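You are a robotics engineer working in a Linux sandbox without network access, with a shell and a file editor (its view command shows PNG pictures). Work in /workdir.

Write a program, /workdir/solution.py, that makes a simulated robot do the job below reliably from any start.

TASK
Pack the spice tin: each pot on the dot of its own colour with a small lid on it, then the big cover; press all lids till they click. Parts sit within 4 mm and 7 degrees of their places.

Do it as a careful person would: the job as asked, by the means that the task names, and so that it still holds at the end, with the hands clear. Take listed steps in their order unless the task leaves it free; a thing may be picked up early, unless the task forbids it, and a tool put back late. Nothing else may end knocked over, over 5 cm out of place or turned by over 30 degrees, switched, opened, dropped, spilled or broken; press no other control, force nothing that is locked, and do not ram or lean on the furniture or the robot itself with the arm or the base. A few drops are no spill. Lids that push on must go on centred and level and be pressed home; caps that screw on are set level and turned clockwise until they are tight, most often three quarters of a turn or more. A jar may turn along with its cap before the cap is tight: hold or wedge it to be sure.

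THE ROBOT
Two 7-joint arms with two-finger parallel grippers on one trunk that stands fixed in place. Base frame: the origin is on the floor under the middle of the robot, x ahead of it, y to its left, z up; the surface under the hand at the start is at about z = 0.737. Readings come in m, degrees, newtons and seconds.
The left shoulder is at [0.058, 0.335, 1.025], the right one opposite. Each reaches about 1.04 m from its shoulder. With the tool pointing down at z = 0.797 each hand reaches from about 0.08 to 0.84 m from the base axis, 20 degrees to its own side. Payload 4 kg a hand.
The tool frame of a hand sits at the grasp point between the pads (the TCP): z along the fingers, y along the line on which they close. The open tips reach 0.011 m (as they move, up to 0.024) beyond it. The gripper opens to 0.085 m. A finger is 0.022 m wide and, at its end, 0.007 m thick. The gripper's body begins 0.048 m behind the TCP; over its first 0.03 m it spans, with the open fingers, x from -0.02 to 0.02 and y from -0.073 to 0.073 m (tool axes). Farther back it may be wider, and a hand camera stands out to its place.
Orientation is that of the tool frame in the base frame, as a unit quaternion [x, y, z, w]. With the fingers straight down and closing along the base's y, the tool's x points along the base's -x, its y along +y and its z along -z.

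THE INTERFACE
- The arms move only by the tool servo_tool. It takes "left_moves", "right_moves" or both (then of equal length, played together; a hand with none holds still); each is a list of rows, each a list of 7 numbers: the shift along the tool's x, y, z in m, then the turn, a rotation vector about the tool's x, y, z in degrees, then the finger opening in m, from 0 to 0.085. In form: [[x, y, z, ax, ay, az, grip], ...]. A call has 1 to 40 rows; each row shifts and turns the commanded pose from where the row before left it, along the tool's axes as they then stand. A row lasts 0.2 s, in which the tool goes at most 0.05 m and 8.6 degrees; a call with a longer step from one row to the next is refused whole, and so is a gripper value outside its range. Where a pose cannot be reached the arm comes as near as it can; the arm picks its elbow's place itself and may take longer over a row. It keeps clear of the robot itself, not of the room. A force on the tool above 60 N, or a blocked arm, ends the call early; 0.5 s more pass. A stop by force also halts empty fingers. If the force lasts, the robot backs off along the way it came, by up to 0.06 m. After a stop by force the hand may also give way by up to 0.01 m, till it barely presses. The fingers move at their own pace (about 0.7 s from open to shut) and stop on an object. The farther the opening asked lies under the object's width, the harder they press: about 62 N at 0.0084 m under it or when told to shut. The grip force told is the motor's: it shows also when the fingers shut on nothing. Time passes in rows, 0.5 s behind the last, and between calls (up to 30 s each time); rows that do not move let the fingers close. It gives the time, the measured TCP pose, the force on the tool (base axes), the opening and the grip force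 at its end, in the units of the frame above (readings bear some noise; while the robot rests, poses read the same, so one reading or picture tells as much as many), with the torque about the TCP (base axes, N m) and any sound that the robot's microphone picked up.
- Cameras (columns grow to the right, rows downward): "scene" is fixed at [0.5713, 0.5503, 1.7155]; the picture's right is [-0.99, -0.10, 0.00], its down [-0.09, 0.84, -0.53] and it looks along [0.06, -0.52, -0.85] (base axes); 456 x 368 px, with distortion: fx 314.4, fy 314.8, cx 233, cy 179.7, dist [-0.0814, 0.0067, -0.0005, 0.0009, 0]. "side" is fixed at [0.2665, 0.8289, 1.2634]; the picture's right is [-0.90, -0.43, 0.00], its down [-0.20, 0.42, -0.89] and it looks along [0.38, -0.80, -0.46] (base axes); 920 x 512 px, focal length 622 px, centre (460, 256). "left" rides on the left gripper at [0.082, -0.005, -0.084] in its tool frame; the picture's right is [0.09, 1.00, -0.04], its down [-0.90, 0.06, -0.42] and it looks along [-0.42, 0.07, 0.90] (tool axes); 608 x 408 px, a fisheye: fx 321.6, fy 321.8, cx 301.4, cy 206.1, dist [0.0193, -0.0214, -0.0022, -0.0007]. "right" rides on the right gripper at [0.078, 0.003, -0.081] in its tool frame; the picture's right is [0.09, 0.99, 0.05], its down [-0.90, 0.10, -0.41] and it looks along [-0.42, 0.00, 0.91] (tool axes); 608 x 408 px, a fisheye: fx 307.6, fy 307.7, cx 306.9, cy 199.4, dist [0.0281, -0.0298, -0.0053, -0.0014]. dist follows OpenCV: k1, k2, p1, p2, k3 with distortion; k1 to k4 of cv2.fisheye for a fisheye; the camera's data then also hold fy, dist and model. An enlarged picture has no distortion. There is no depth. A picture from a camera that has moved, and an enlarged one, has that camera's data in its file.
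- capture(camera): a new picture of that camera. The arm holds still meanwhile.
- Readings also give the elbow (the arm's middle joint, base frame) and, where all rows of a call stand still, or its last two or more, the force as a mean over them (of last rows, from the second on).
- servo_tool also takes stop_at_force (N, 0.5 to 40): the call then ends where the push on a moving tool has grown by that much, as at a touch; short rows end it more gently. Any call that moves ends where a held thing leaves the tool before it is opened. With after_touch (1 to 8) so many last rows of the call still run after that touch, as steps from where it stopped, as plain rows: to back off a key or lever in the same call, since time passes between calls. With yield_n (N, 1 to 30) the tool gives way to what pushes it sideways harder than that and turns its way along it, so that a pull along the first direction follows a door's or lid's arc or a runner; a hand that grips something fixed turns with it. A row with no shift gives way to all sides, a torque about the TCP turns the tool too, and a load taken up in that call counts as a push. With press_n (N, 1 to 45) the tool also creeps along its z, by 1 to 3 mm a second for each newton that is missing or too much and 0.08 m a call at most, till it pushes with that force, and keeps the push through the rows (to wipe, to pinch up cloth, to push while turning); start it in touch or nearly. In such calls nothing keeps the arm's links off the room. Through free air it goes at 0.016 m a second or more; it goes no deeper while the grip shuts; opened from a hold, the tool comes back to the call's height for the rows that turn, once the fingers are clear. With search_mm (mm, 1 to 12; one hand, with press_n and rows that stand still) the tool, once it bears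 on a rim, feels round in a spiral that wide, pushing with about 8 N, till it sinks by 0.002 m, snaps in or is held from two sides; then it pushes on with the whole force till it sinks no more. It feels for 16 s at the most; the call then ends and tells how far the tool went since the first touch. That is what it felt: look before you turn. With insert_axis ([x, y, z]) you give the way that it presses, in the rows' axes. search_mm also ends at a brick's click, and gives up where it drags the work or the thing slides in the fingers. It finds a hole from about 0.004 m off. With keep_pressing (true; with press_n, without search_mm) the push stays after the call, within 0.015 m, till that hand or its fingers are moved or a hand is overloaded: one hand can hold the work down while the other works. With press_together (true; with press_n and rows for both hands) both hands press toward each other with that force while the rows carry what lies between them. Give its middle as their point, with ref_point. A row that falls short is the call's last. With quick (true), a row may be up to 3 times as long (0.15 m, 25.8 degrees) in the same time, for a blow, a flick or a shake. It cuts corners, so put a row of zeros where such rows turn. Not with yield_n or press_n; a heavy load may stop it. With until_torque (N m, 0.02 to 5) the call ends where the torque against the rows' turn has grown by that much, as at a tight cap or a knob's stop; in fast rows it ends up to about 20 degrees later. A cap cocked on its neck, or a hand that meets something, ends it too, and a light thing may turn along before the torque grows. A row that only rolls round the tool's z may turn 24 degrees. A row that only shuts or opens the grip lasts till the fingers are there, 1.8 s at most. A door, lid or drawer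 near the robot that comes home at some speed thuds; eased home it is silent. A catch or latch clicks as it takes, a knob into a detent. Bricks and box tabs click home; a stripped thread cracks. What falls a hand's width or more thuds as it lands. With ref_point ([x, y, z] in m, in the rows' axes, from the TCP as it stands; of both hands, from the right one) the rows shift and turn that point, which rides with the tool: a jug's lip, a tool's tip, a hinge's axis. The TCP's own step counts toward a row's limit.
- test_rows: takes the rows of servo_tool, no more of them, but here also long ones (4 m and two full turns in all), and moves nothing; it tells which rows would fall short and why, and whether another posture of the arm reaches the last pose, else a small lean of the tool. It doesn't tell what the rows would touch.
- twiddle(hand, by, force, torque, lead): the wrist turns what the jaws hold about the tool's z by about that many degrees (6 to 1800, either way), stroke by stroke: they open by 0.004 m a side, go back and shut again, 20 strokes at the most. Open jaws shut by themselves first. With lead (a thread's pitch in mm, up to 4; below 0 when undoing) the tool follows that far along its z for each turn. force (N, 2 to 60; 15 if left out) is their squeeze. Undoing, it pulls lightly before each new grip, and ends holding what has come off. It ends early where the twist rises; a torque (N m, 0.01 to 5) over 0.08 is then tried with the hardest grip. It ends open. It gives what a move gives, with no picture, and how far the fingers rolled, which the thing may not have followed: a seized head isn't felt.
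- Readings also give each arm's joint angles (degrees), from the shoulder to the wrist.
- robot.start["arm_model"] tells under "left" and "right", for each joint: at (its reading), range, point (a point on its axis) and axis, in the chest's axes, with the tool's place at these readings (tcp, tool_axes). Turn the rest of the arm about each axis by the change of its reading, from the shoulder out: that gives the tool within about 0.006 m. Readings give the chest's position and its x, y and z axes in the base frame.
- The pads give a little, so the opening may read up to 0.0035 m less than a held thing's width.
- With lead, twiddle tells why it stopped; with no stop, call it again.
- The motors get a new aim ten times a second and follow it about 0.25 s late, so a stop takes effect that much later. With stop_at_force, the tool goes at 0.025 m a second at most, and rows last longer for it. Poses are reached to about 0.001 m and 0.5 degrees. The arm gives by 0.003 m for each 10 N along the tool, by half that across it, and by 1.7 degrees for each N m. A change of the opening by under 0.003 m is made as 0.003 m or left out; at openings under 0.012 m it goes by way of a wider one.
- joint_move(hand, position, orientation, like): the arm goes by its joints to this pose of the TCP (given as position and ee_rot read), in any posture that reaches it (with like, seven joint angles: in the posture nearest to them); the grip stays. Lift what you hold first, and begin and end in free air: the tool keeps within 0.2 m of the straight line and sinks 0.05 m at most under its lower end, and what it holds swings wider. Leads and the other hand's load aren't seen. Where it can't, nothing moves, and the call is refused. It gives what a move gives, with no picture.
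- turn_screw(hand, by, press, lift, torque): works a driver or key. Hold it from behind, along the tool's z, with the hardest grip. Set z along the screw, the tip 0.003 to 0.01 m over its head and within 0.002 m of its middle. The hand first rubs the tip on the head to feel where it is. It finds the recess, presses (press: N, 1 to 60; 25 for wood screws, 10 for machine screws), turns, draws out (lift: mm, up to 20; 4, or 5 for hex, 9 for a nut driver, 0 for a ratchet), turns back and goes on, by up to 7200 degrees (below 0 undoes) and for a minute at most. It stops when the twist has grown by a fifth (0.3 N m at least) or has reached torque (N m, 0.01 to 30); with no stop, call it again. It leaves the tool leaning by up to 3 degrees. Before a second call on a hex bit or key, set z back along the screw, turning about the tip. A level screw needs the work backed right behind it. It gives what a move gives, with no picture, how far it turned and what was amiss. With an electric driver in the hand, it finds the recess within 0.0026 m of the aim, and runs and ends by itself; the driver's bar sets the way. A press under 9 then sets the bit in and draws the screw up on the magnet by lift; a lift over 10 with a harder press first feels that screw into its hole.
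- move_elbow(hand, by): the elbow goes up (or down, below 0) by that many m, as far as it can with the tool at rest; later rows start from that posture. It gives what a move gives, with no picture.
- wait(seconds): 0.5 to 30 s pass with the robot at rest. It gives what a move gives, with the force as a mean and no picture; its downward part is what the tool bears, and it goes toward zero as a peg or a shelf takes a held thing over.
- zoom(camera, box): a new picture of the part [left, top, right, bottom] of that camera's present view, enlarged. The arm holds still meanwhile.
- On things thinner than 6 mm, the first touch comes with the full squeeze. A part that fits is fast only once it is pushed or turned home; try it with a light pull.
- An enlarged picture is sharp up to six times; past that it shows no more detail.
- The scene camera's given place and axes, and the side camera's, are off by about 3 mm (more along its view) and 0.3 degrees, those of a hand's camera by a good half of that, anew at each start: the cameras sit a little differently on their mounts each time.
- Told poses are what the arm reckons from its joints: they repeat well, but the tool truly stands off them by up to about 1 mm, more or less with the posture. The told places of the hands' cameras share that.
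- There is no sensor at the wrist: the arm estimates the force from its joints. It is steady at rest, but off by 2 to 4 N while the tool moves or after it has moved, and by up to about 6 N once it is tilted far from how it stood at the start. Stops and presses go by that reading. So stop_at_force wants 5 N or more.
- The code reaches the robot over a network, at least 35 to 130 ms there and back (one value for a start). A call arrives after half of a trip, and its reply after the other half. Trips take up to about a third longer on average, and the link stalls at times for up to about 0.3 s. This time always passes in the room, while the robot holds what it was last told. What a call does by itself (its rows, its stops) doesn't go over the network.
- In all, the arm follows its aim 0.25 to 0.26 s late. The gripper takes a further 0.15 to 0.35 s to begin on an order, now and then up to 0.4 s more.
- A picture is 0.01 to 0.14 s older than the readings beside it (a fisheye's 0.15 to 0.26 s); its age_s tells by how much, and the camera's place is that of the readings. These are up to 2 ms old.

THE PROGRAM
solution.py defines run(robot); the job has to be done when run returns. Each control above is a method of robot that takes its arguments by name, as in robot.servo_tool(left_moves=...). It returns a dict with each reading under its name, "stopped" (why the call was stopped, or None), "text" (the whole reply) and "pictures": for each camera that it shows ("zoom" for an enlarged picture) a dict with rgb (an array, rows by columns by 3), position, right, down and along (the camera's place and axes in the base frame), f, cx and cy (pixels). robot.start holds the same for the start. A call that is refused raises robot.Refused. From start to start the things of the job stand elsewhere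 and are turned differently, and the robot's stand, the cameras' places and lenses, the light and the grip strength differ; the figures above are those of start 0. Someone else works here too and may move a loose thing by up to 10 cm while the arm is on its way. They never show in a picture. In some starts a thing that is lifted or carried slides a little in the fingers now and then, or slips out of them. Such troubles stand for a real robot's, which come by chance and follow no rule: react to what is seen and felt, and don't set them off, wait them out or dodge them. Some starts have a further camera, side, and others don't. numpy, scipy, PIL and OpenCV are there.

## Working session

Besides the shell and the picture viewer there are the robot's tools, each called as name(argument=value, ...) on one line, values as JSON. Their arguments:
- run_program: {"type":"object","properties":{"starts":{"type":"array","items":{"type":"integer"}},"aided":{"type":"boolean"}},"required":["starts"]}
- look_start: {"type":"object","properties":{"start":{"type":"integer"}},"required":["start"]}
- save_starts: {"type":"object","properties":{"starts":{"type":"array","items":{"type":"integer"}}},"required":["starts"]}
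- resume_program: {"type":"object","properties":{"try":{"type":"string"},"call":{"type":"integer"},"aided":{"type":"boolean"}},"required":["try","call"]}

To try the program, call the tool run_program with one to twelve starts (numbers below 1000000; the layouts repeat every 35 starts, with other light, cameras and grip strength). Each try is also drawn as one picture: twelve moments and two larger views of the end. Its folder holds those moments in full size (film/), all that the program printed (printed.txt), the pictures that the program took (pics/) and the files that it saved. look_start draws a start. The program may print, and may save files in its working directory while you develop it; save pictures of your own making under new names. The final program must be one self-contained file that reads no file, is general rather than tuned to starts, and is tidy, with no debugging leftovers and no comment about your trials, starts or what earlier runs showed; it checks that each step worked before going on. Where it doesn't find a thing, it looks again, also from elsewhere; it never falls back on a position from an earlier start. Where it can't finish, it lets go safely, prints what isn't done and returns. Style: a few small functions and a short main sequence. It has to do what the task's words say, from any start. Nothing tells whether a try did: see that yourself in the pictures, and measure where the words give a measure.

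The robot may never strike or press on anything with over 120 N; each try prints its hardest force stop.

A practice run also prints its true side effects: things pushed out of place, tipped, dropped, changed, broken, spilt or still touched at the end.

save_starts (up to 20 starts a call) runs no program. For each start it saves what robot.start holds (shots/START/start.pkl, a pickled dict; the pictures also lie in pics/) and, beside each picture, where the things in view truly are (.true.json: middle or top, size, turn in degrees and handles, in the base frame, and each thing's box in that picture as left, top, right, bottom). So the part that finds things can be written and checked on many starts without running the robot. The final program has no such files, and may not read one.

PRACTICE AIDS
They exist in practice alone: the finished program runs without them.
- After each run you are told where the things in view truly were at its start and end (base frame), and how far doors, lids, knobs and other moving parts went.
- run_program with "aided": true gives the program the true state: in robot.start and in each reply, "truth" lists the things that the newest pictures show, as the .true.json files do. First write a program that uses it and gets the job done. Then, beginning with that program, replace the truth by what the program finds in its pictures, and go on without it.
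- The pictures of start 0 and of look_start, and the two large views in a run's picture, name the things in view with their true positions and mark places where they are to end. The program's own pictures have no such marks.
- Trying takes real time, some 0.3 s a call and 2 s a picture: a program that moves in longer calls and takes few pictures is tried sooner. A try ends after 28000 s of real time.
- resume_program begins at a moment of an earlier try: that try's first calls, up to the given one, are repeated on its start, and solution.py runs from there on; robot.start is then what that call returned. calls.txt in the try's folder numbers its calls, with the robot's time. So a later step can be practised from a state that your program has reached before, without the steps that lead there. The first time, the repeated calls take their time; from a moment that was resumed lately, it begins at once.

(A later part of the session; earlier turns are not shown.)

```bash
cd /workdir; cat > sum.py <<'E'
import json,glob,pickle,numpy as np,sys
for s in range(35):
    try: st=pickle.load(open(f'shots/{s}/start.pkl','rb'))
    except: continue
    th={}
    for f in glob.glob(f'shots/{s}/pics/*.true.json'):
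        for t in json.load(open(f))['things']:
            th[(t['name'],tuple(t['centre']))]=t
    T=list(th.values())
    print(s,list(st['pictures']),len(T), np.round(st['left_position'],3),np.round(st['right_position'],3))
    for t in T:
        if t['name'] in('spice tin','tin cover','salt pot') or not ('pot' in t['name']): print('   ',t['name'],t['centre'],t['size'],t['foot_top_z'],t['tilt'])
    L=[t for t in T if t['name']=='pot lid']
    print('    lid',L[0]['size'],[ (t['centre'][0],t['centre'][1],t['tilt']) for t in L])
    print('    pots',[ (t['name'][:4],t['centre'][0],t['centre'][1]) for t in T if t['name'].endswith(' pot')])
print({k:(v if k not in('pictures',) else 0) for k,v in st.items()})
E
python3 sum.py
```

```text
0 ['scene', 'right', 'left', 'side'] 16 [0.5   0.213 1.026] [ 0.504 -0.203  1.011]
    spice tin [0.671, -0.038, 0.768] [0.188, 0.188, 0.063] [0.737, 0.8] 0
    salt pot [0.69, 0.163, 0.76] [0.054, 0.054, 0.038] [0.741, 0.779] 0
    tin cover [0.714, -0.336, 0.759] [0.197, 0.197, 0.036] [0.741, 0.777] 0
    lid [0.055, 0.055, 0.021] [(0.582, 0.383, 0), (0.793, 0.356, 0), (0.564, -0.245, 0), (0.569, -0.322, 0), (0.597, -0.411, 0), (0.644, -0.202, 0), (0.724, -0.187, 0)]
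    pots [('turm', 0.569, 0.298), ('chil', 0.748, 0.269), ('cori', 0.76, 0.16), ('must', 0.65, 0.295), ('salt', 0.69, 0.163), ('cumi', 0.684, 0.383), ('lent', 0.561, 0.166)]
1 ['scene', 'right', 'left', 'side'] 16 [0.439 0.138 1.073] [ 0.471 -0.271  1.071]
    spice tin [0.647, -0.113, 0.781] [0.191, 0.191, 0.064] [0.749, 0.813] 0
    salt pot [0.69, 0.194, 0.773] [0.055, 0.055, 0.039] [0.753, 0.792] 0
    tin cover [0.694, -0.43, 0.772] [0.2, 0.2, 0.037] [0.753, 0.79] 0
    lid [0.056, 0.056, 0.021] [(0.598, 0.326, 0), (0.797, 0.273, 0), (0.591, -0.265, 0), (0.565, -0.336, 0), (0.43, -0.362, 0), (0.665, -0.264, 0), (0.768, -0.309, 0)]
    pots [('turm', 0.758, 0.158), ('chil', 0.571, 0.118), ('cori', 0.568, 0.205), ('must', 0.669, 0.098), ('salt', 0.69, 0.194), ('cumi', 0.75, 0.083), ('lent', 0.7, 0.287)]
2 ['scene', 'right', 'left', 'side'] 16 [0.499 0.215 1.052] [ 0.44  -0.136  1.061]
    spice tin [0.713, -0.027, 0.78] [0.201, 0.201, 0.067] [0.746, 0.814] 0
    salt pot [0.765, 0.207, 0.771] [0.058, 0.057, 0.041] [0.751, 0.791] 0
    tin cover [0.79, -0.345, 0.77] [0.21, 0.21, 0.039] [0.751, 0.789] 0
    lid [0.059, 0.059, 0.022] [(0.462, 0.185, 0), (0.713, 0.383, 0), (0.626, -0.21, 0), (0.643, -0.296, 0), (0.633, -0.416, 0), (0.698, -0.21, 0), (0.805, -0.175, 0)]
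    pots [('turm', 0.673, 0.168), ('chil', 0.741, 0.312), ('cori', 0.542, 0.284), ('must', 0.595, 0.137), ('salt', 0.765, 0.207), ('cumi', 0.652, 0.276), ('lent', 0.621, 0.374)]
3 ['scene', 'right', 'left', 'side'] 16 [0.479 0.256 1.029] [ 0.438 -0.138  1.053]
    spice tin [0.678, 0.0, 0.768] [0.187, 0.187, 0.063] [0.737, 0.8] 0
    salt pot [0.685, 0.186, 0.76] [0.054, 0.053, 0.038] [0.741, 0.779] 0
    tin cover [0.737, -0.305, 0.759] [0.196, 0.196, 0.036] [0.741, 0.777] 0
    lid [0.055, 0.055, 0.021] [(0.517, 0.316, 0), (0.866, 0.319, 0), (0.576, -0.184, 0), (0.589, -0.284, 0), (0.423, -0.314, 0), (0.646, -0.164, 0), (0.76, -0.154, 0)]
    pots [('turm', 0.729, 0.372), ('chil', 0.719, 0.297), ('cori', 0.568, 0.216), ('must', 0.833, 0.236), ('salt', 0.685, 0.186), ('cumi', 0.622, 0.33), ('lent', 0.783, 0.163)]
4 ['scene', 'right', 'left', 'side'] 16 [0.505 0.202 1.037] [ 0.431 -0.161  1.053]
    spice tin [0.663, -0.034, 0.767] [0.202, 0.202, 0.068] [0.733, 0.801] 0
    salt pot [0.54, 0.254, 0.758] [0.058, 0.058, 0.041] [0.737, 0.779] 0
    tin cover [0.68, -0.355, 0.757] [0.211, 0.211, 0.039] [0.737, 0.776] 0
    lid [0.059, 0.059, 0.023] [(0.571, 0.364, 0), (0.733, 0.335, 0), (0.553, -0.242, 0), (0.544, -0.325, 0), (0.561, -0.43, 0), (0.633, -0.226, 0), (0.714, -0.217, 0)]
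    pots [('turm', 0.662, 0.317), ('chil', 0.515, 0.172), ('cori', 0.626, 0.24), ('must', 0.71, 0.229), ('salt', 0.54, 0.254), ('cumi', 0.622, 0.158), ('lent', 0.711, 0.159)]
5 ['scene', 'right', 'left', 'side'] 16 [0.492 0.23  1.04 ] [ 0.432 -0.158  1.095]
    spice tin [0.694, 0.001, 0.782] [0.198, 0.198, 0.066] [0.749, 0.816] 0
    salt pot [0.54, 0.225, 0.773] [0.057, 0.056, 0.04] [0.753, 0.793] 0
    tin cover [0.76, -0.326, 0.772] [0.206, 0.206, 0.038] [0.753, 0.791] 0
    lid [0.058, 0.058, 0.022] [(0.596, 0.38, 0), (0.749, 0.359, 0), (0.561, -0.222, 0), (0.562, -0.306, 0), (0.5, -0.379, 0), (0.653, -0.2, 0), (0.75, -0.182, 0)]
    pots [('turm', 0.75, 0.274), ('chil', 0.568, 0.3), ('cori', 0.634, 0.176), ('must', 0.723, 0.184), ('salt', 0.54, 0.225), ('cumi', 0.678, 0.397), ('lent', 0.646, 0.281)]
6 ['scene', 'right', 'left', 'side'] 16 [0.441 0.317 1.076] [ 0.452 -0.087  1.084]
    spice tin [0.611, 0.093, 0.783] [0.206, 0.206, 0.069] [0.748, 0.817] 0
    salt pot [0.644, 0.491, 0.773] [0.06, 0.059, 0.042] [0.752, 0.794] 0
    tin cover [0.749, -0.21, 0.772] [0.215, 0.215, 0.04] [0.752, 0.792] 0
    lid [0.06, 0.06, 0.023] [(0.49, 0.324, 7), (0.748, 0.474, 0), (0.541, -0.15, 0), (0.585, -0.238, 0), (0.435, -0.342, 0), (0.623, -0.104, 0), (0.732, -0.059, 0)]
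    pots [('turm', 0.652, 0.273), ('chil', 0.553, 0.411), ('cori', 0.784, 0.38), ('must', 0.783, 0.262), ('salt', 0.644, 0.491), ('cumi', 0.644, 0.385), ('lent', 0.568, 0.256)]
7 ['scene', 'right', 'left', 'side'] 16 [0.48  0.255 1.016] [ 0.449 -0.099  1.066]
    spice tin [0.673, 0.037, 0.767] [0.192, 0.192, 0.064] [0.734, 0.799] 0
    salt pot [0.674, 0.302, 0.758] [0.055, 0.055, 0.039] [0.738, 0.778] 0
    tin cover [0.763, -0.263, 0.757] [0.2, 0.2, 0.037] [0.738, 0.776] 0
    lid [0.056, 0.056, 0.021] [(0.504, 0.214, 0), (0.793, 0.422, 0), (0.578, -0.154, 0), (0.623, -0.238, 0), (0.511, -0.306, 0), (0.675, -0.145, 0), (0.773, -0.115, 0)]
    pots [('turm', 0.573, 0.207), ('chil', 0.584, 0.315), ('cori', 0.693, 0.191), ('must', 0.788, 0.232), ('salt', 0.674, 0.302), ('cumi', 0.758, 0.324), ('lent', 0.661, 0.396)]
8 ['scene', 'right', 'left', 'side'] 16 [0.461 0.288 1.071] [ 0.446 -0.113  1.045]
    spice tin [0.691, 0.002, 0.776] [0.21, 0.21, 0.07] [0.741, 0.812] 0
    salt pot [0.58, 0.267, 0.767] [0.061, 0.06, 0.043] [0.745, 0.788] 0
    tin cover [0.712, -0.305, 0.766] [0.219, 0.219, 0.041] [0.745, 0.786] 0
    lid [0.062, 0.062, 0.023] [(0.41, 0.282, 0), (0.749, 0.398, 0), (0.531, -0.225, 0), (0.55, -0.286, 0), (0.481, -0.381, 0), (0.594, -0.206, 0), (0.723, -0.153, 0)]
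    pots [('turm', 0.674, 0.299), ('chil', 0.589, 0.192), ('cori', 0.668, 0.372), ('must', 0.802, 0.215), ('salt', 0.58, 0.267), ('cumi', 0.718, 0.185), ('lent', 0.778, 0.292)]
9 ['scene', 'right', 'left', 'side'] 16 [0.448 0.108 1.042] [ 0.456 -0.297  1.102]
    spice tin [0.7, 0.043, 0.782] [0.189, 0.189, 0.063] [0.75, 0.813] 0
    salt pot [0.657, -0.131, 0.773] [0.055, 0.054, 0.038] [0.754, 0.793] 0
    tin cover [0.707, 0.281, 0.772] [0.197, 0.197, 0.037] [0.754, 0.791] 0
    lid [0.055, 0.055, 0.021] [(0.417, 0.271, 0), (0.735, -0.148, 0), (0.583, 0.443, 0), (0.573, 0.351, 0), (0.44, -0.243, 0), (0.671, 0.426, 0), (0.763, 0.413, 0)]
    pots [('turm', 0.656, -0.246), ('chil', 0.578, -0.345), ('cori', 0.583, -0.226), ('must', 0.752, -0.223), ('salt', 0.657, -0.131), ('cumi', 0.744, -0.323), ('lent', 0.659, -0.335)]
10 ['scene', 'right', 'left', 'side'] 16 [0.49  0.324 0.988] [ 0.442 -0.128  1.046]
    spice tin [0.666, 0.01, 0.769] [0.211, 0.211, 0.071] [0.734, 0.805] 0
    salt pot [0.647, 0.197, 0.759] [0.061, 0.06, 0.043] [0.737, 0.78] 0
    tin cover [0.74, -0.317, 0.758] [0.221, 0.221, 0.041] [0.737, 0.778] 0
    lid [0.062, 0.062, 0.024] [(0.488, 0.412, 0), (0.726, 0.415, 0), (0.576, -0.172, 0), (0.583, -0.269, 0), (0.467, -0.246, 0), (0.66, -0.183, 0), (0.757, -0.165, 0)]
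    pots [('turm', 0.733, 0.299), ('chil', 0.506, 0.181), ('cori', 0.513, 0.291), ('must', 0.728, 0.226), ('salt', 0.647, 0.197), ('cumi', 0.594, 0.406), ('lent', 0.605, 0.3)]
11 ['scene', 'right', 'left', 'side'] 16 [0.512 0.183 1.017] [ 0.43  -0.164  1.093]
    spice tin [0.602, -0.061, 0.78] [0.202, 0.202, 0.068] [0.746, 0.814] 0
    salt pot [0.532, 0.251, 0.77] [0.058, 0.058, 0.041] [0.75, 0.791] 0
    tin cover [0.69, -0.368, 0.769] [0.211, 0.211, 0.039] [0.75, 0.789] 0
    lid [0.059, 0.059, 0.023] [(0.54, 0.328, 0), (0.767, 0.315, 0), (0.505, -0.263, 0), (0.502, -0.351, 0), (0.528, -0.445, 0), (0.585, -0.258, 0), (0.704, -0.198, 0)]
    pots [('turm', 0.521, 0.165), ('chil', 0.758, 0.241), ('cori', 0.665, 0.329), ('must', 0.741, 0.15), ('salt', 0.532, 0.251), ('cumi', 0.623, 0.123), ('lent', 0.654, 0.218)]
12 ['scene', 'right', 'left', 'side'] 16 [0.489 0.238 1.053] [ 0.49  -0.235  1.037]
    spice tin [0.7, -0.067, 0.772] [0.193, 0.193, 0.065] [0.74, 0.805] 0
    salt pot [0.583, 0.264, 0.763] [0.056, 0.055, 0.039] [0.744, 0.783] 0
    tin cover [0.678, -0.403, 0.762] [0.201, 0.201, 0.037] [0.744, 0.781] 0
    lid [0.057, 0.057, 0.022] [(0.387, 0.203, 0), (0.829, 0.287, 0), (0.496, -0.267, 0), (0.515, -0.366, 0), (0.388, -0.367, 0), (0.612, -0.265, 0), (0.711, -0.213, 0)]
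    pots [('turm', 0.671, 0.258), ('chil', 0.739, 0.115), ('cori', 0.722, 0.327), ('must', 0.783, 0.207), ('salt', 0.583, 0.264), ('cumi', 0.643, 0.147), ('lent', 0.553, 0.169)]
13 ['scene', 'right', 'left', 'side'] 16 [0.419 0.19  1.081] [ 0.445 -0.114  1.092]
    spice tin [0.721, 0.036, 0.767] [0.184, 0.184, 0.062] [0.736, 0.798] 0
    salt pot [0.771, 0.302, 0.759] [0.053, 0.053, 0.038] [0.74, 0.778] 0
    tin cover [0.733, -0.285, 0.758] [0.193, 0.193, 0.036] [0.74, 0.776] 0
    lid [0.054, 0.054, 0.021] [(0.451, 0.278, 0), (0.779, 0.381, 0), (0.586, -0.142, 0), (0.585, -0.213, 0), (0.587, -0.346, 0), (0.701, -0.134, 0), (0.771, -0.154, 0)]
    pots [('turm', 0.569, 0.332), ('chil', 0.697, 0.389), ('cori', 0.572, 0.248), ('must', 0.633, 0.322), ('salt', 0.771, 0.302), ('cumi', 0.668, 0.192), ('lent', 0.738, 0.242)]
14 ['scene', 'right', 'left', 'side'] 16 [0.535 0.095 1.024] [ 0.547 -0.516  0.985]
    spice tin [0.707, -0.101, 0.766] [0.19, 0.19, 0.064] [0.734, 0.798] 0
    salt pot [0.581, -0.479, 0.757] [0.055, 0.054, 0.039] [0.738, 0.777] 0
    tin cover [0.72, 0.133, 0.756] [0.198, 0.198, 0.037] [0.738, 0.775] 0
    lid [0.056, 0.056, 0.021] [(0.441, 0.14, 0), (0.777, -0.293, 0), (0.635, 0.333, 0), (0.594, 0.221, 0), (0.372, -0.329, 0), (0.73, 0.299, 0), (0.804, 0.25, 0)]
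    pots [('turm', 0.684, -0.491), ('chil', 0.784, -0.463), ('cori', 0.673, -0.299), ('must', 0.571, -0.393), ('salt', 0.581, -0.479), ('cumi', 0.791, -0.366), ('lent', 0.675, -0.396)]
15 ['scene', 'right', 'left', 'side'] 16 [0.514 0.178 1.041] [ 0.49  -0.237  1.035]
    spice tin [0.709, -0.101, 0.772] [0.201, 0.201, 0.068] [0.738, 0.806] 0
    salt pot [0.574, 0.11, 0.763] [0.058, 0.057, 0.041] [0.743, 0.784] 0
    tin cover [0.741, -0.423, 0.762] [0.21, 0.21, 0.039] [0.743, 0.782] 0
    lid [0.059, 0.059, 0.023] [(0.407, 0.179, 0), (0.765, 0.285, 0), (0.57, -0.3, 0), (0.594, -0.373, 0), (0.441, -0.353, 0), (0.662, -0.299, 0), (0.778, -0.268, 0)]
    pots [('turm', 0.743, 0.208), ('chil', 0.689, 0.312), ('cori', 0.673, 0.135), ('must', 0.758, 0.138), ('salt', 0.574, 0.11), ('cumi', 0.562, 0.208), ('lent', 0.67, 0.233)]
16 ['scene', 'right', 'left', 'side'] 16 [0.522 0.148 0.994] [ 0.41  -0.208  1.096]
    spice tin [0.701, -0.051, 0.775] [0.191, 0.191, 0.064] [0.743, 0.807] 0
    salt pot [0.684, 0.167, 0.766] [0.055, 0.055, 0.039] [0.747, 0.786] 0
    tin cover [0.769, -0.374, 0.765] [0.2, 0.2, 0.037] [0.747, 0.784] 0
    lid [0.056, 0.056, 0.021] [(0.566, 0.368, 0), (0.78, 0.336, 0), (0.598, -0.241, 0), (0.599, -0.335, 0), (0.478, -0.312, 0), (0.692, -0.208, 0), (0.796, -0.206, 0)]
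    pots [('turm', 0.659, 0.335), ('chil', 0.551, 0.257), ('cori', 0.772, 0.153), ('must', 0.762, 0.234), ('salt', 0.684, 0.167), ('cumi', 0.57, 0.174), ('lent', 0.664, 0.243)]
17 ['scene', 'right', 'left', 'side'] 16 [0.482 0.252 1.065] [ 0.446 -0.113  1.063]
    spice tin [0.6, 0.015, 0.779] [0.189, 0.189, 0.063] [0.747, 0.81] 0
    salt pot [0.552, 0.301, 0.77] [0.055, 0.054, 0.038] [0.751, 0.789] 0
    tin cover [0.715, -0.326, 0.769] [0.197, 0.197, 0.036] [0.751, 0.787] 0
    lid [0.055, 0.055, 0.021] [(0.427, 0.248, 0), (0.717, 0.414, 0), (0.569, -0.208, 0), (0.566, -0.32, 0), (0.425, -0.37, 0), (0.659, -0.183, 0), (0.751, -0.179, 0)]
    pots [('turm', 0.63, 0.219), ('chil', 0.739, 0.251), ('cori', 0.528, 0.234), ('must', 0.621, 0.312), ('salt', 0.552, 0.301), ('cumi', 0.639, 0.404), ('lent', 0.727, 0.343)]
18 ['scene', 'right', 'left', 'side'] 16 [0.467 0.279 1.091] [ 0.433 -0.157  1.062]
    spice tin [0.57, 0.053, 0.78] [0.208, 0.208, 0.07] [0.745, 0.815] 0
    salt pot [0.531, 0.291, 0.77] [0.06, 0.059, 0.042] [0.749, 0.791] 0
    tin cover [0.729, -0.237, 0.769] [0.217, 0.217, 0.04] [0.749, 0.789] 0
    lid [0.061, 0.061, 0.023] [(0.436, 0.375, 0), (0.763, 0.461, 0), (0.559, -0.149, 0), (0.579, -0.23, 0), (0.381, -0.225, 0), (0.643, -0.105, 0), (0.745, -0.088, 0)]
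    pots [('turm', 0.642, 0.371), ('chil', 0.563, 0.448), ('cori', 0.746, 0.266), ('must', 0.731, 0.337), ('salt', 0.531, 0.291), ('cumi', 0.641, 0.275), ('lent', 0.69, 0.441)]
19 ['scene', 'right', 'left', 'side'] 16 [0.501 0.21  1.018] [ 0.529 -0.123  0.982]
    spice tin [0.692, -0.008, 0.766] [0.204, 0.204, 0.069] [0.732, 0.801] 0
    salt pot [0.654, 0.272, 0.757] [0.059, 0.058, 0.042] [0.736, 0.778] 0
    tin cover [0.65, -0.305, 0.756] [0.213, 0.213, 0.04] [0.736, 0.776] 0
    lid [0.06, 0.06, 0.023] [(0.471, 0.296, 0), (0.762, 0.369, 0), (0.518, -0.159, 0), (0.507, -0.252, 0), (0.419, -0.158, 0), (0.612, -0.162, 0), (0.705, -0.169, 0)]
    pots [('turm', 0.556, 0.208), ('chil', 0.744, 0.273), ('cori', 0.757, 0.202), ('must', 0.657, 0.198), ('salt', 0.654, 0.272), ('cumi', 0.584, 0.341), ('lent', 0.684, 0.377)]
20 ['scene', 'right', 'left', 'side'] 16 [0.553 0.296 0.987] [ 0.515 -0.175  1.042]
    spice tin [0.709, -0.025, 0.77] [0.21, 0.21, 0.071] [0.734, 0.805] 0
    salt pot [0.77, 0.371, 0.76] [0.061, 0.06, 0.043] [0.739, 0.781] 0
    tin cover [0.767, -0.361, 0.759] [0.219, 0.219, 0.041] [0.739, 0.779] 0
    lid [0.062, 0.062, 0.024] [(0.689, 0.371, 0), (0.863, 0.36, 0), (0.588, -0.247, 0), (0.605, -0.336, 0), (0.434, -0.367, 0), (0.655, -0.212, 0), (0.764, -0.194, 0)]
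    pots [('turm', 0.66, 0.175), ('chil', 0.858, 0.278), ('cori', 0.655, 0.296), ('must', 0.851, 0.129), ('salt', 0.77, 0.371), ('cumi', 0.777, 0.281), ('lent', 0.765, 0.191)]
21 ['scene', 'right', 'left', 'side'] 16 [0.481 0.253 1.074] [ 0.479 -0.258  1.059]
    spice tin [0.676, -0.033, 0.781] [0.206, 0.206, 0.069] [0.746, 0.816] 0
    salt pot [0.597, 0.143, 0.772] [0.06, 0.059, 0.042] [0.751, 0.792] 0
    tin cover [0.665, -0.376, 0.77] [0.215, 0.215, 0.04] [0.751, 0.79] 0
    lid [0.06, 0.06, 0.023] [(0.575, 0.344, 0), (0.798, 0.33, 0), (0.518, -0.242, 0), (0.515, -0.316, 0), (0.403, -0.334, 0), (0.62, -0.221, 0), (0.708, -0.194, 0)]
    pots [('turm', 0.791, 0.144), ('chil', 0.605, 0.245), ('cori', 0.759, 0.237), ('must', 0.693, 0.267), ('salt', 0.597, 0.143), ('cumi', 0.687, 0.142), ('lent', 0.701, 0.342)]
22 ['scene', 'right', 'left', 'side'] 16 [0.498 0.219 1.032] [ 0.517 -0.167  0.997]
    spice tin [0.645, 0.013, 0.772] [0.196, 0.196, 0.066] [0.739, 0.805] 0
    salt pot [0.554, 0.179, 0.763] [0.057, 0.056, 0.04] [0.743, 0.783] 0
    tin cover [0.693, -0.311, 0.762] [0.204, 0.204, 0.038] [0.743, 0.781] 0
    lid [0.057, 0.057, 0.022] [(0.58, 0.38, 0), (0.768, 0.368, 0), (0.546, -0.206, 0), (0.536, -0.287, 0), (0.568, -0.384, 0), (0.612, -0.178, 0), (0.732, -0.166, 0)]
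    pots [('turm', 0.655, 0.354), ('chil', 0.666, 0.283), ('cori', 0.665, 0.176), ('must', 0.763, 0.173), ('salt', 0.554, 0.179), ('cumi', 0.765, 0.248), ('lent', 0.592, 0.264)]
23 ['scene', 'right', 'left', 'side'] 16 [0.48  0.253 1.021] [ 0.517 -0.167  0.992]
    spice tin [0.7, 0.017, 0.771] [0.193, 0.193, 0.065] [0.738, 0.803] 0
    salt pot [0.542, 0.217, 0.762] [0.056, 0.055, 0.039] [0.743, 0.782] 0
    tin cover [0.75, -0.299, 0.761] [0.202, 0.202, 0.037] [0.743, 0.78] 0
    lid [0.057, 0.057, 0.022] [(0.422, 0.216, 0), (0.734, 0.391, 0), (0.545, -0.232, 0), (0.572, -0.323, 0), (0.443, -0.294, 0), (0.621, -0.197, 0), (0.71, -0.152, 0)]
    pots [('turm', 0.566, 0.296), ('chil', 0.623, 0.419), ('cori', 0.752, 0.222), ('must', 0.73, 0.32), ('salt', 0.542, 0.217), ('cumi', 0.633, 0.283), ('lent', 0.647, 0.21)]
24 ['scene', 'right', 'left', 'side'] 16 [0.472 0.27  1.09 ] [ 0.513 -0.18   1.021]
    spice tin [0.581, -0.01, 0.768] [0.197, 0.197, 0.066] [0.735, 0.801] 0
    salt pot [0.549, 0.267, 0.759] [0.057, 0.056, 0.04] [0.739, 0.78] 0
    tin cover [0.71, -0.335, 0.758] [0.206, 0.206, 0.038] [0.739, 0.778] 0
    lid [0.058, 0.058, 0.022] [(0.517, 0.344, 0), (0.686, 0.372, 0), (0.54, -0.214, 0), (0.562, -0.309, 0), (0.422, -0.355, 0), (0.62, -0.207, 0), (0.715, -0.188, 0)]
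    pots [('turm', 0.597, 0.354), ('chil', 0.553, 0.166), ('cori', 0.736, 0.274), ('must', 0.762, 0.206), ('salt', 0.549, 0.267), ('cumi', 0.641, 0.183), ('lent', 0.624, 0.271)]
25 ['scene', 'right', 'left', 'side'] 16 [0.436 0.146 1.075] [ 0.511 -0.184  1.01 ]
    spice tin [0.718, -0.024, 0.779] [0.204, 0.204, 0.069] [0.745, 0.813] 0
    salt pot [0.56, 0.295, 0.769] [0.059, 0.058, 0.042] [0.749, 0.79] 0
    tin cover [0.673, -0.316, 0.768] [0.213, 0.213, 0.039] [0.749, 0.788] 0
    lid [0.06, 0.06, 0.023] [(0.591, 0.384, 0), (0.79, 0.332, 0), (0.59, -0.168, 0), (0.554, -0.242, 0), (0.534, -0.341, 0), (0.664, -0.176, 0), (0.77, -0.205, 0)]
    pots [('turm', 0.749, 0.25), ('chil', 0.743, 0.177), ('cori', 0.656, 0.27), ('must', 0.682, 0.372), ('salt', 0.56, 0.295), ('cumi', 0.538, 0.2), ('lent', 0.641, 0.197)]
26 ['scene', 'right', 'left', 'side'] 16 [0.454 0.076 1.036] [ 0.416 -0.197  1.086]
    spice tin [0.682, -0.12, 0.764] [0.184, 0.184, 0.062] [0.733, 0.795] 0
    salt pot [0.649, 0.115, 0.755] [0.053, 0.053, 0.038] [0.736, 0.774] 0
    tin cover [0.704, -0.442, 0.754] [0.192, 0.192, 0.036] [0.736, 0.772] 0
    lid [0.054, 0.054, 0.021] [(0.487, 0.206, 0), (0.803, 0.264, 0), (0.569, -0.278, 0), (0.573, -0.397, 0), (0.384, -0.403, 0), (0.649, -0.308, 0), (0.775, -0.293, 0)]
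    pots [('turm', 0.664, 0.204), ('chil', 0.592, 0.2), ('cori', 0.546, 0.135), ('must', 0.728, 0.27), ('salt', 0.649, 0.115), ('cumi', 0.747, 0.07), ('lent', 0.767, 0.179)]
27 ['scene', 'right', 'left', 'side'] 16 [0.575 0.361 1.009] [ 0.522 -0.15   1.018]
    spice tin [0.677, -0.014, 0.776] [0.203, 0.203, 0.068] [0.742, 0.811] 0
    salt pot [0.641, 0.194, 0.767] [0.059, 0.058, 0.041] [0.746, 0.788] 0
    tin cover [0.73, -0.342, 0.766] [0.213, 0.213, 0.039] [0.746, 0.785] 0
    lid [0.06, 0.06, 0.023] [(0.387, 0.232, 0), (0.736, 0.361, 0), (0.57, -0.218, 0), (0.565, -0.295, 0), (0.463, -0.197, 0), (0.654, -0.206, 0), (0.764, -0.197, 0)]
    pots [('turm', 0.728, 0.186), ('chil', 0.545, 0.188), ('cori', 0.61, 0.393), ('must', 0.73, 0.284), ('salt', 0.641, 0.194), ('cumi', 0.533, 0.281), ('lent', 0.632, 0.303)]
28 ['scene', 'right', 'left', 'side'] 16 [0.463 0.284 1.075] [ 0.444 -0.12   1.087]
    spice tin [0.591, 0.081, 0.774] [0.198, 0.198, 0.067] [0.741, 0.808] 0
    salt pot [0.686, 0.44, 0.766] [0.057, 0.057, 0.04] [0.745, 0.786] 0
    tin cover [0.774, -0.253, 0.765] [0.207, 0.207, 0.038] [0.745, 0.784] 0
    lid [0.058, 0.058, 0.022] [(0.408, 0.364, 0), (0.783, 0.398, 0), (0.547, -0.211, 0), (0.588, -0.276, 0), (0.465, -0.3, 0), (0.635, -0.17, 0), (0.722, -0.106, 0)]
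    pots [('turm', 0.538, 0.404), ('chil', 0.713, 0.238), ('cori', 0.734, 0.344), ('must', 0.528, 0.31), ('salt', 0.686, 0.44), ('cumi', 0.622, 0.264), ('lent', 0.656, 0.346)]
29 ['scene', 'right', 'left', 'side'] 16 [0.474 0.266 1.033] [ 0.49  -0.237  1.02 ]
    spice tin [0.663, -0.024, 0.783] [0.198, 0.198, 0.067] [0.75, 0.816] 0
    salt pot [0.561, 0.333, 0.774] [0.057, 0.056, 0.04] [0.754, 0.794] 0
    tin cover [0.786, -0.351, 0.773] [0.207, 0.207, 0.038] [0.754, 0.792] 0
    lid [0.058, 0.058, 0.022] [(0.592, 0.413, 0), (0.794, 0.349, 0), (0.562, -0.239, 0), (0.585, -0.32, 0), (0.425, -0.366, 0), (0.681, -0.213, 0), (0.784, -0.187, 0)]
    pots [('turm', 0.651, 0.207), ('chil', 0.775, 0.258), ('cori', 0.545, 0.222), ('must', 0.766, 0.131), ('salt', 0.561, 0.333), ('cumi', 0.702, 0.361), ('lent', 0.666, 0.281)]
30 ['scene', 'right', 'left', 'side'] 16 [0.496 0.222 1.013] [ 0.421 -0.186  1.091]
    spice tin [0.65, 0.002, 0.771] [0.2, 0.2, 0.067] [0.737, 0.804] 0
    salt pot [0.625, 0.191, 0.761] [0.058, 0.057, 0.041] [0.741, 0.782] 0
    tin cover [0.71, -0.347, 0.76] [0.209, 0.209, 0.039] [0.741, 0.78] 0
    lid [0.059, 0.059, 0.022] [(0.346, 0.325, 0), (0.722, 0.384, 0), (0.566, -0.207, 0), (0.557, -0.277, 0), (0.404, -0.253, 0), (0.649, -0.196, 0), (0.736, -0.194, 0)]
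    pots [('turm', 0.746, 0.29), ('chil', 0.531, 0.31), ('cori', 0.537, 0.199), ('must', 0.706, 0.198), ('salt', 0.625, 0.191), ('cumi', 0.624, 0.269), ('lent', 0.626, 0.377)]
31 ['scene', 'right', 'left', 'side'] 16 [0.49  0.235 1.022] [ 0.509 -0.19   0.999]
    spice tin [0.648, -0.047, 0.775] [0.199, 0.199, 0.067] [0.742, 0.809] 0
    salt pot [0.541, 0.163, 0.766] [0.058, 0.057, 0.041] [0.746, 0.787] 0
    tin cover [0.688, -0.382, 0.765] [0.208, 0.208, 0.039] [0.746, 0.785] 0
    lid [0.058, 0.058, 0.022] [(0.461, 0.252, 0), (0.792, 0.293, 0), (0.553, -0.238, 0), (0.543, -0.343, 0), (0.452, -0.246, 0), (0.667, -0.224, 0), (0.746, -0.237, 0)]
    pots [('turm', 0.64, 0.165), ('chil', 0.787, 0.205), ('cori', 0.68, 0.224), ('must', 0.732, 0.104), ('salt', 0.541, 0.163), ('cumi', 0.558, 0.277), ('lent', 0.65, 0.317)]
32 ['scene', 'right', 'left', 'side'] 16 [0.488 0.237 0.997] [ 0.491 -0.234  1.065]
    spice tin [0.58, -0.067, 0.781] [0.191, 0.191, 0.064] [0.749, 0.813] 0
    salt pot [0.639, 0.115, 0.772] [0.055, 0.054, 0.039] [0.753, 0.792] 0
    tin cover [0.659, -0.419, 0.771] [0.199, 0.199, 0.037] [0.753, 0.79] 0
    lid [0.056, 0.056, 0.021] [(0.406, 0.156, 0), (0.799, 0.301, 0), (0.543, -0.268, 0), (0.524, -0.355, 0), (0.433, -0.334, 0), (0.612, -0.282, 0), (0.726, -0.271, 0)]
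    pots [('turm', 0.58, 0.21), ('chil', 0.549, 0.145), ('cori', 0.759, 0.12), ('must', 0.653, 0.238), ('salt', 0.639, 0.115), ('cumi', 0.689, 0.328), ('lent', 0.744, 0.205)]
33 ['scene', 'right', 'left', 'side'] 16 [0.474 0.411 1.026] [ 0.449 -0.1    1.041]
    spice tin [0.674, 0.104, 0.765] [0.192, 0.192, 0.065] [0.732, 0.797] 0
    salt pot [0.691, 0.489, 0.756] [0.056, 0.055, 0.039] [0.737, 0.776] 0
    tin cover [0.735, -0.209, 0.755] [0.201, 0.201, 0.037] [0.737, 0.774] 0
    lid [0.056, 0.056, 0.022] [(0.451, 0.387, 0), (0.761, 0.466, 0), (0.599, -0.055, 0), (0.602, -0.148, 0), (0.442, -0.183, 0), (0.679, -0.076, 0), (0.779, -0.067, 0)]
    pots [('turm', 0.742, 0.29), ('chil', 0.649, 0.289), ('cori', 0.601, 0.413), ('must', 0.769, 0.354), ('salt', 0.691, 0.489), ('cumi', 0.7, 0.388), ('lent', 0.545, 0.355)]
34 ['scene', 'right', 'left', 'side'] 16 [0.496 0.394 1.081] [ 0.444 -0.122  1.096]
    spice tin [0.694, 0.08, 0.774] [0.21, 0.21, 0.071] [0.739, 0.81] 0
    salt pot [0.669, 0.261, 0.764] [0.061, 0.06, 0.043] [0.743, 0.786] 0
    tin cover [0.758, -0.243, 0.763] [0.22, 0.22, 0.041] [0.743, 0.784] 0
    lid [0.062, 0.062, 0.024] [(0.609, 0.497, 0), (0.807, 0.463, 0), (0.582, -0.104, 0), (0.61, -0.182, 0), (0.488, -0.148, 0), (0.677, -0.076, 0), (0.8, -0.073, 0)]
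    pots [('turm', 0.745, 0.277), ('chil', 0.687, 0.493), ('cori', 0.575, 0.392), ('must', 0.764, 0.352), ('salt', 0.669, 0.261), ('cumi', 0.581, 0.294), ('lent', 0.654, 0.386)]
{'stopped': None, 'text': 't: 0.0\nleft_position: [0.4956, 0.3943, 1.0808]\nleft_ee_rot: [0.001, 1.0, 0.0, 0.002]\nleft_force: [0.0, 0.0, 0.0]\nleft_torque: [0.0, 0.0, 0.0]\nleft_grip_width: 0.0851\nleft_grip_force: 0.0\nleft_joint angles: [28.8, 23.1, 57.3, 80.4, -19.4, 86.6, -152.5]\nleft_elbow: [0.2131, 0.2552, 1.4101]\nright_position: [0.4437, -0.1222, 1.0961]\nright_ee_rot: [0.001, 1.0, 0.0, 0.0]\nright_force: [0.0, 0.0, 0.0]\nright_torque: [0.0, 0.0, 0.0]\nright_grip_width: 0.0851\nright_grip_force: 0.1\nright_joint angles: [9.4, 19.2, -27.8, 76.3, 8.9, 86.6, 143.5]\nright_elbow: [0.1951, -0.314, 1.4229]\nchest position: [0.0, -0.0002, 1.0247]\nchest axes: [[1.0, -0.0004, 0.0], [0.0004, 1.0, 0.0], [0.0, 0.0, 1.0]]', 't': 0.0, 'left_position': [0.4956, 0.3943, 1.0808], 'left_ee_rot': [0.001, 1.0, 0.0, 0.002], 'left_force': [0.0, 0.0, 0.0], 'left_torque': [0.0, 0.0, 0.0], 'left_grip_width': 0.0851, 'left_grip_force': 0.0, 'left_joint angles': [28.8, 23.1, 57.3, 80.4, -19.4, 86.6, -152.5], 'left_elbow': [0.2131, 0.2552, 1.4101], 'right_position': [0.4437, -0.1222, 1.0961], 'right_ee_rot': [0.001, 1.0, 0.0, 0.0], 'right_force': [0.0, 0.0, 0.0], 'right_torque': [0.0, 0.0, 0.0], 'right_grip_width': 0.0851, 'right_grip_force': 0.1, 'right_joint angles': [9.4, 19.2, -27.8, 76.3, 8.9, 86.6, 143.5], 'right_elbow': [0.1951, -0.314, 1.4229], 'chest position': [0.0, -0.0002, 1.0247], 'chest axes': [[1.0, -0.0004, 0.0], [0.0004, 1.0, 0.0], [0.0, 0.0, 1.0]], 'pictures': 0, 'arm_model': {'left': {'at': [28.83, 23.07, 57.35, 80.43, -19.36, 86.6, -152.46], 'range': [[-175.0, 175.0], [-126.0, 126.0], [-175.0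, 175.0], [2.0, 145.0], [-175.0, 175.0], [-117.0, 117.0], [-175.0, 175.0]], 'point': [[0.06, 0.33, -0.1284], [0.0626, 0.3347, 0.0], [0.1379, 0.3005, 0.1936], [0.2128, 0.2554, 0.385], [0.4001, 0.3459, 0.3714], [0.4941, 0.3944, 0.3655], [0.4949, 0.3944, 0.198]], 'axis': [[0.0, 0.0, -1.0], [0.4822, 0.8761, 0.0], [0.3432, -0.1889, 0.9201], [-0.4184, 0.8462, 0.3299], [0.8863, 0.4598, -0.0555], [-0.4606, 0.8876, -0.0012], [0.004, 0.0007, -1.0]], 'slides': [False, False, False, False, False, False, False], 'tcp': [0.4954, 0.3945, 0.056], 'tool_axes': [[-1.0, 0.002, -0.004], [0.002, 1.0, 0.0008], [0.004, 0.0007, -1.0]]}, 'right': {'at': [9.42, 19.24, -27.84, 76.27, 8.88, 86.59, 143.46], 'range': [[-175.0, 175.0], [-126.0, 126.0], [-175.0, 175.0], [2.0, 145.0], [-175.0, 175.0], [-117.0, 117.0], [-175.0, 175.0]], 'point': [[0.06, -0.33, -0.1284], [0.0609, -0.3353, 0.0], [0.1303, -0.3303, 0.1986], [0.195, -0.3138, 0.3982], [0.3587, -0.1851, 0.3869], [0.4436, -0.1221, 0.3807], [0.4436, -0.122, 0.2132]], 'axis': [[0.0, 0.0, 1.0], [-0.1636, 0.9865, 0.0], [-0.3251, -0.0539, -0.9442], [-0.5797, 0.8002, 0.1539], [-0.803, -0.5931, 0.059], [-0.5941, 0.8044, -0.0002], [-0.0005, -0.0001, 1.0]], 'slides': [False, False, False, False, False, False, False], 'tcp': [0.4437, -0.122, 0.0712], 'tool_axes': [[-1.0, 0.0016, -0.0005], [0.0016, 1.0, 0.0001], [0.0005, 0.0001, -1.0]]}}}
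```

```bash
cd /workdir; cat > mont.py <<'E'
import sys,cv2,numpy as np
def mont(files,out,cols=3,scale=1):
    ims=[cv2.imread(f) if isinstance(f,str) else f for f in files]
    h=max(i.shape[0] for i in ims);w=max(i.shape[1] for i in ims)
    rows=(len(ims)+cols-1)//cols
    M=np.zeros((rows*h,cols*w,3),np.uint8)
    for k,i in enumerate(ims):
        M[k//cols*h:k//cols*h+i.shape[0],k%cols*w:k%cols*w+i.shape[1]]=i
    if scale!=1: M=cv2.resize(M,None,fx=scale,fy=scale,interpolation=cv2.INTER_AREA if scale<1 else cv2.INTER_CUBIC)
    cv2.imwrite(out,M)
if __name__=='__main__':
    mont(sys.argv[4:],sys.argv[1],int(sys.argv[2]),float(sys.argv[3]))
E
mkdir -p v; python3 mont.py v/a.png 4 1 $(for i in 1 2 3 6 9 12 14 18 20 27 30 33; do echo shots/$i/pics/000_scene.png; done)
```

```text
(no output)
```

View /workdir/v/a.png

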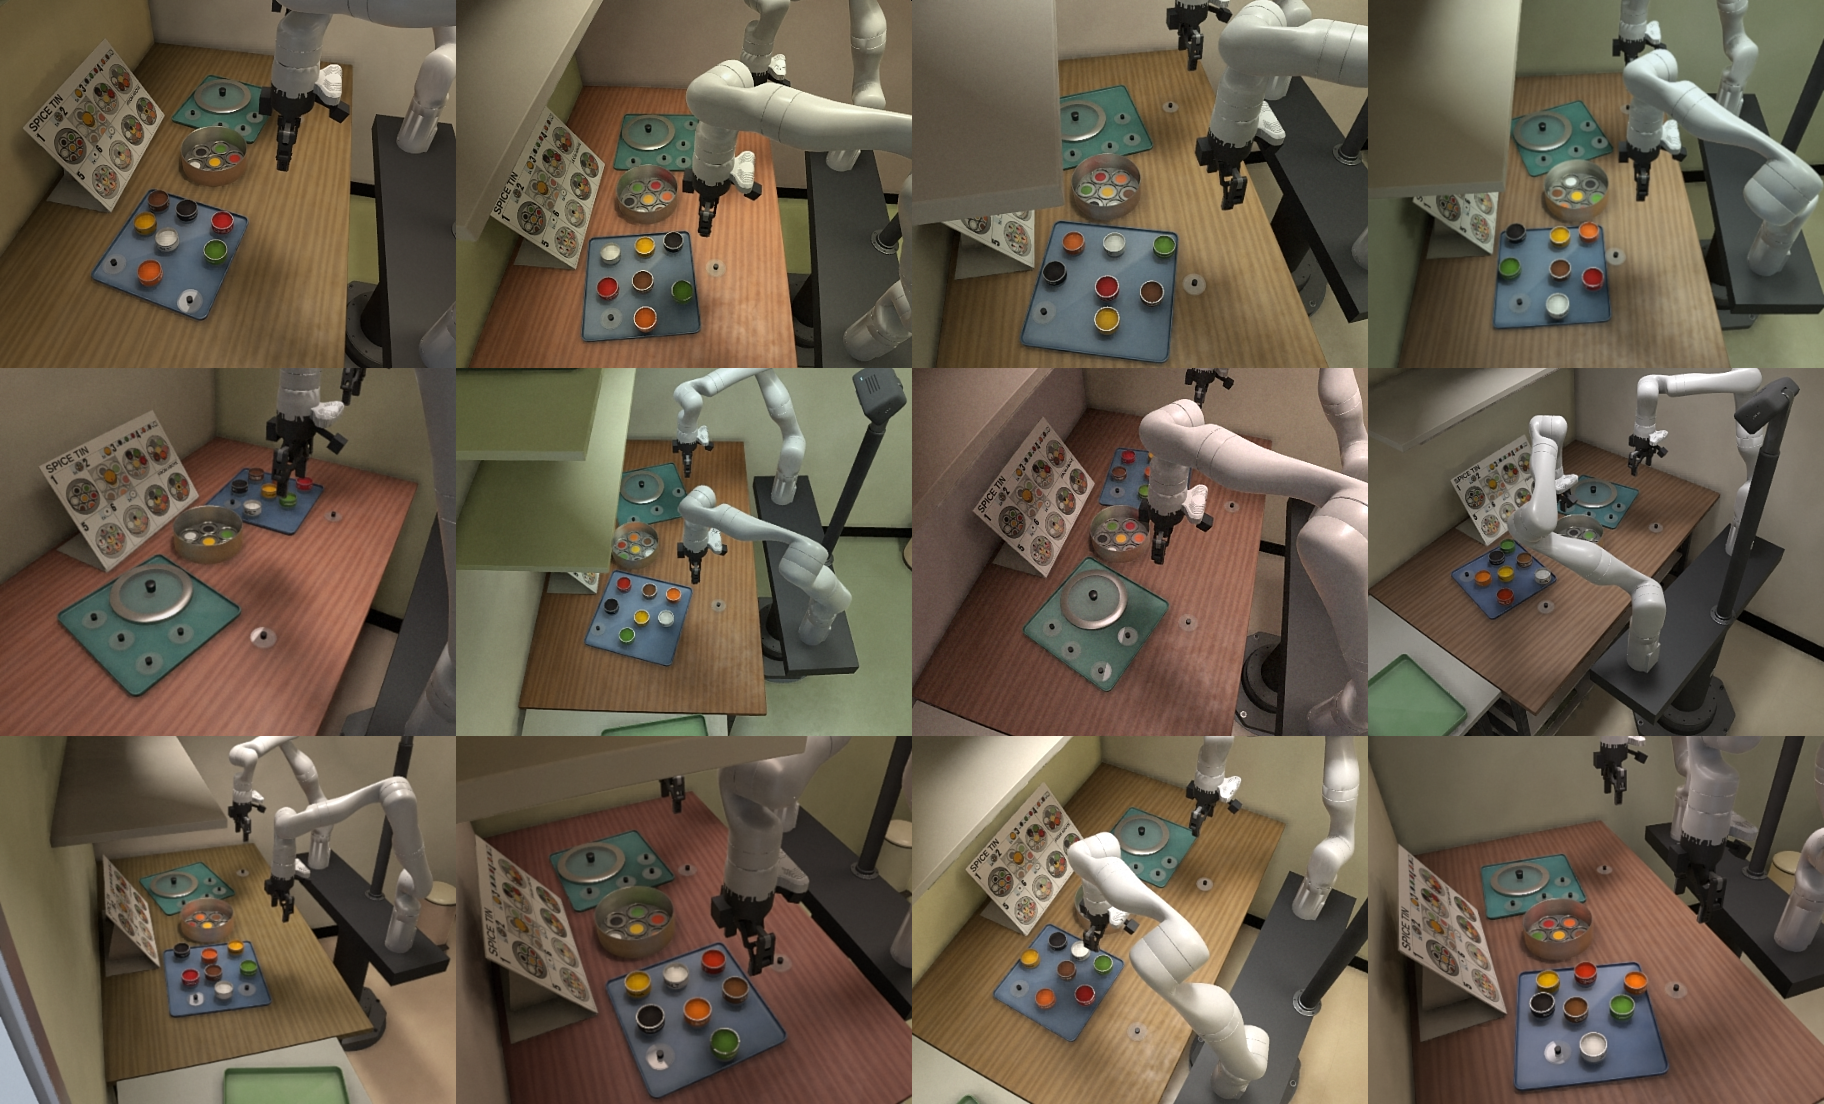

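```bash
cd /workdir; cat > lib0.py <<'E'
import numpy as np, cv2, pickle
from scipy.spatial.transform import Rotation as Rot
DOWN=Rot.from_quat([0,1,0,0])
def down(yaw=0,pitch=0):
    return Rot.from_euler('z',yaw,degrees=True)*DOWN*Rot.from_euler('y',pitch,degrees=True)
class Arm:
    def __init__(s,robot,name):
        s.r=robot;s.n=name;s.last=robot.start;s.g=min(0.085,robot.start[name+'_grip_width']);s.sync()
    def sync(s):
        s.p=np.array(s.last[s.n+'_position']);s.R=Rot.from_quat(s.last[s.n+'_ee_rot'])
    def rows(s,p,R=None,g=None,step=0.045,turn=8):
        R=s.R if R is None else R
        g=s.g if g is None else g
        p=np.array(p,float);dr=(s.R.inv()*R).as_rotvec()
        n=max(1,int(np.ceil(max(np.linalg.norm(p-s.p)/step,np.degrees(np.linalg.norm(dr))/turn))))
        out=[]
        for i in range(n):
            Ri=s.R*Rot.from_rotvec(dr*i/n)
            out.append([*map(float,Ri.inv().apply((p-s.p)/n)),*map(float,np.degrees(dr)/n),float(g)])
        s.p,s.R,s.g=p,R,g
        return out
    def send(s,rows,**k):
        s.last=s.r.servo_tool(**{s.n+'_moves':rows},**k)
        want=s.p.copy();wR=s.R
        s.sync()
        L=s.last;n=s.n
        print(f"{n} t={L['t']:.1f} p={s.p} err={np.round((s.p-want)*1000,1)} rerr={np.round((s.R*wR.inv()).as_rotvec(degrees=True),2)} F={L[n+'_force']} T={L[n+'_torque']} w={L[n+'_grip_width']} gf={L[n+'_grip_force']} stop={L['stopped']} pics={list(L.get('pictures',{}))}",[l for l in L['text'].split('\n') if not l.startswith(('left_','right_','chest','t:'))])
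        return s.last
    def go(s,p,R=None,g=None,step=0.045,**k):
        return s.send(s.rows(p,R,g,step),**k)
    def grip(s,g):
        s.g=g
        return s.send([[0,0,0,0,0,0,g]])
E
cat lib0.py > solution.py; cat >> solution.py <<'E'
def run(robot):
    T={t['name']:t for t in robot.start['truth']} if isinstance(robot.start['truth'],list) else None
    print(robot.start['truth'])
    r=robot.zoom(camera='side',box=[180,60,430,300]); print(r['text'], r.keys(), {k:v for k,v in r['pictures']['zoom'].items() if k!='rgb'})
    robot.zoom(camera='side',box=[380,160,600,310])
    robot.zoom(camera='side',box=[300,340,460,460])
    L=Arm(robot,'left');R=Arm(robot,'right')
    R.go([0.45,-0.4,1.0])
    L.go([0.70,-0.0,0.98],down(0,-15))
    print(L.last['text'])
    robot.capture(camera='left')
    r=robot.zoom(camera='left',box=[100,100,500,400]);print({k:v for k,v in r['pictures']['zoom'].items() if k!='rgb'})
    L.go([0.71,-0.038,0.87],down(0,25))
    robot.capture(camera='left')
    robot.zoom(camera='left',box=[150,50,450,350])
    L.go([0.671,-0.038,0.86],down(0,0))
    robot.capture(camera='left')
    L.go([0.671,0.25,0.90],down(0,25))
    robot.capture(camera='left')
    L.go([0.569,0.298,0.82],down(0,0))
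    robot.capture(camera='left')
    L.go([0.582,0.383,0.80],down(0,0))
    robot.capture(camera='left')
    robot.zoom(camera='left',box=[200,180,400,380])
    L.go([0.54,0.383,0.79],down(0,-30))
    robot.capture(camera='left')
    R.go([0.66,-0.336,0.84],down(0,0))
    robot.capture(camera='right')
    R.go([0.60,-0.336,0.80],down(0,-30))
    robot.capture(camera='right')
E
```

```text
(no output)
```

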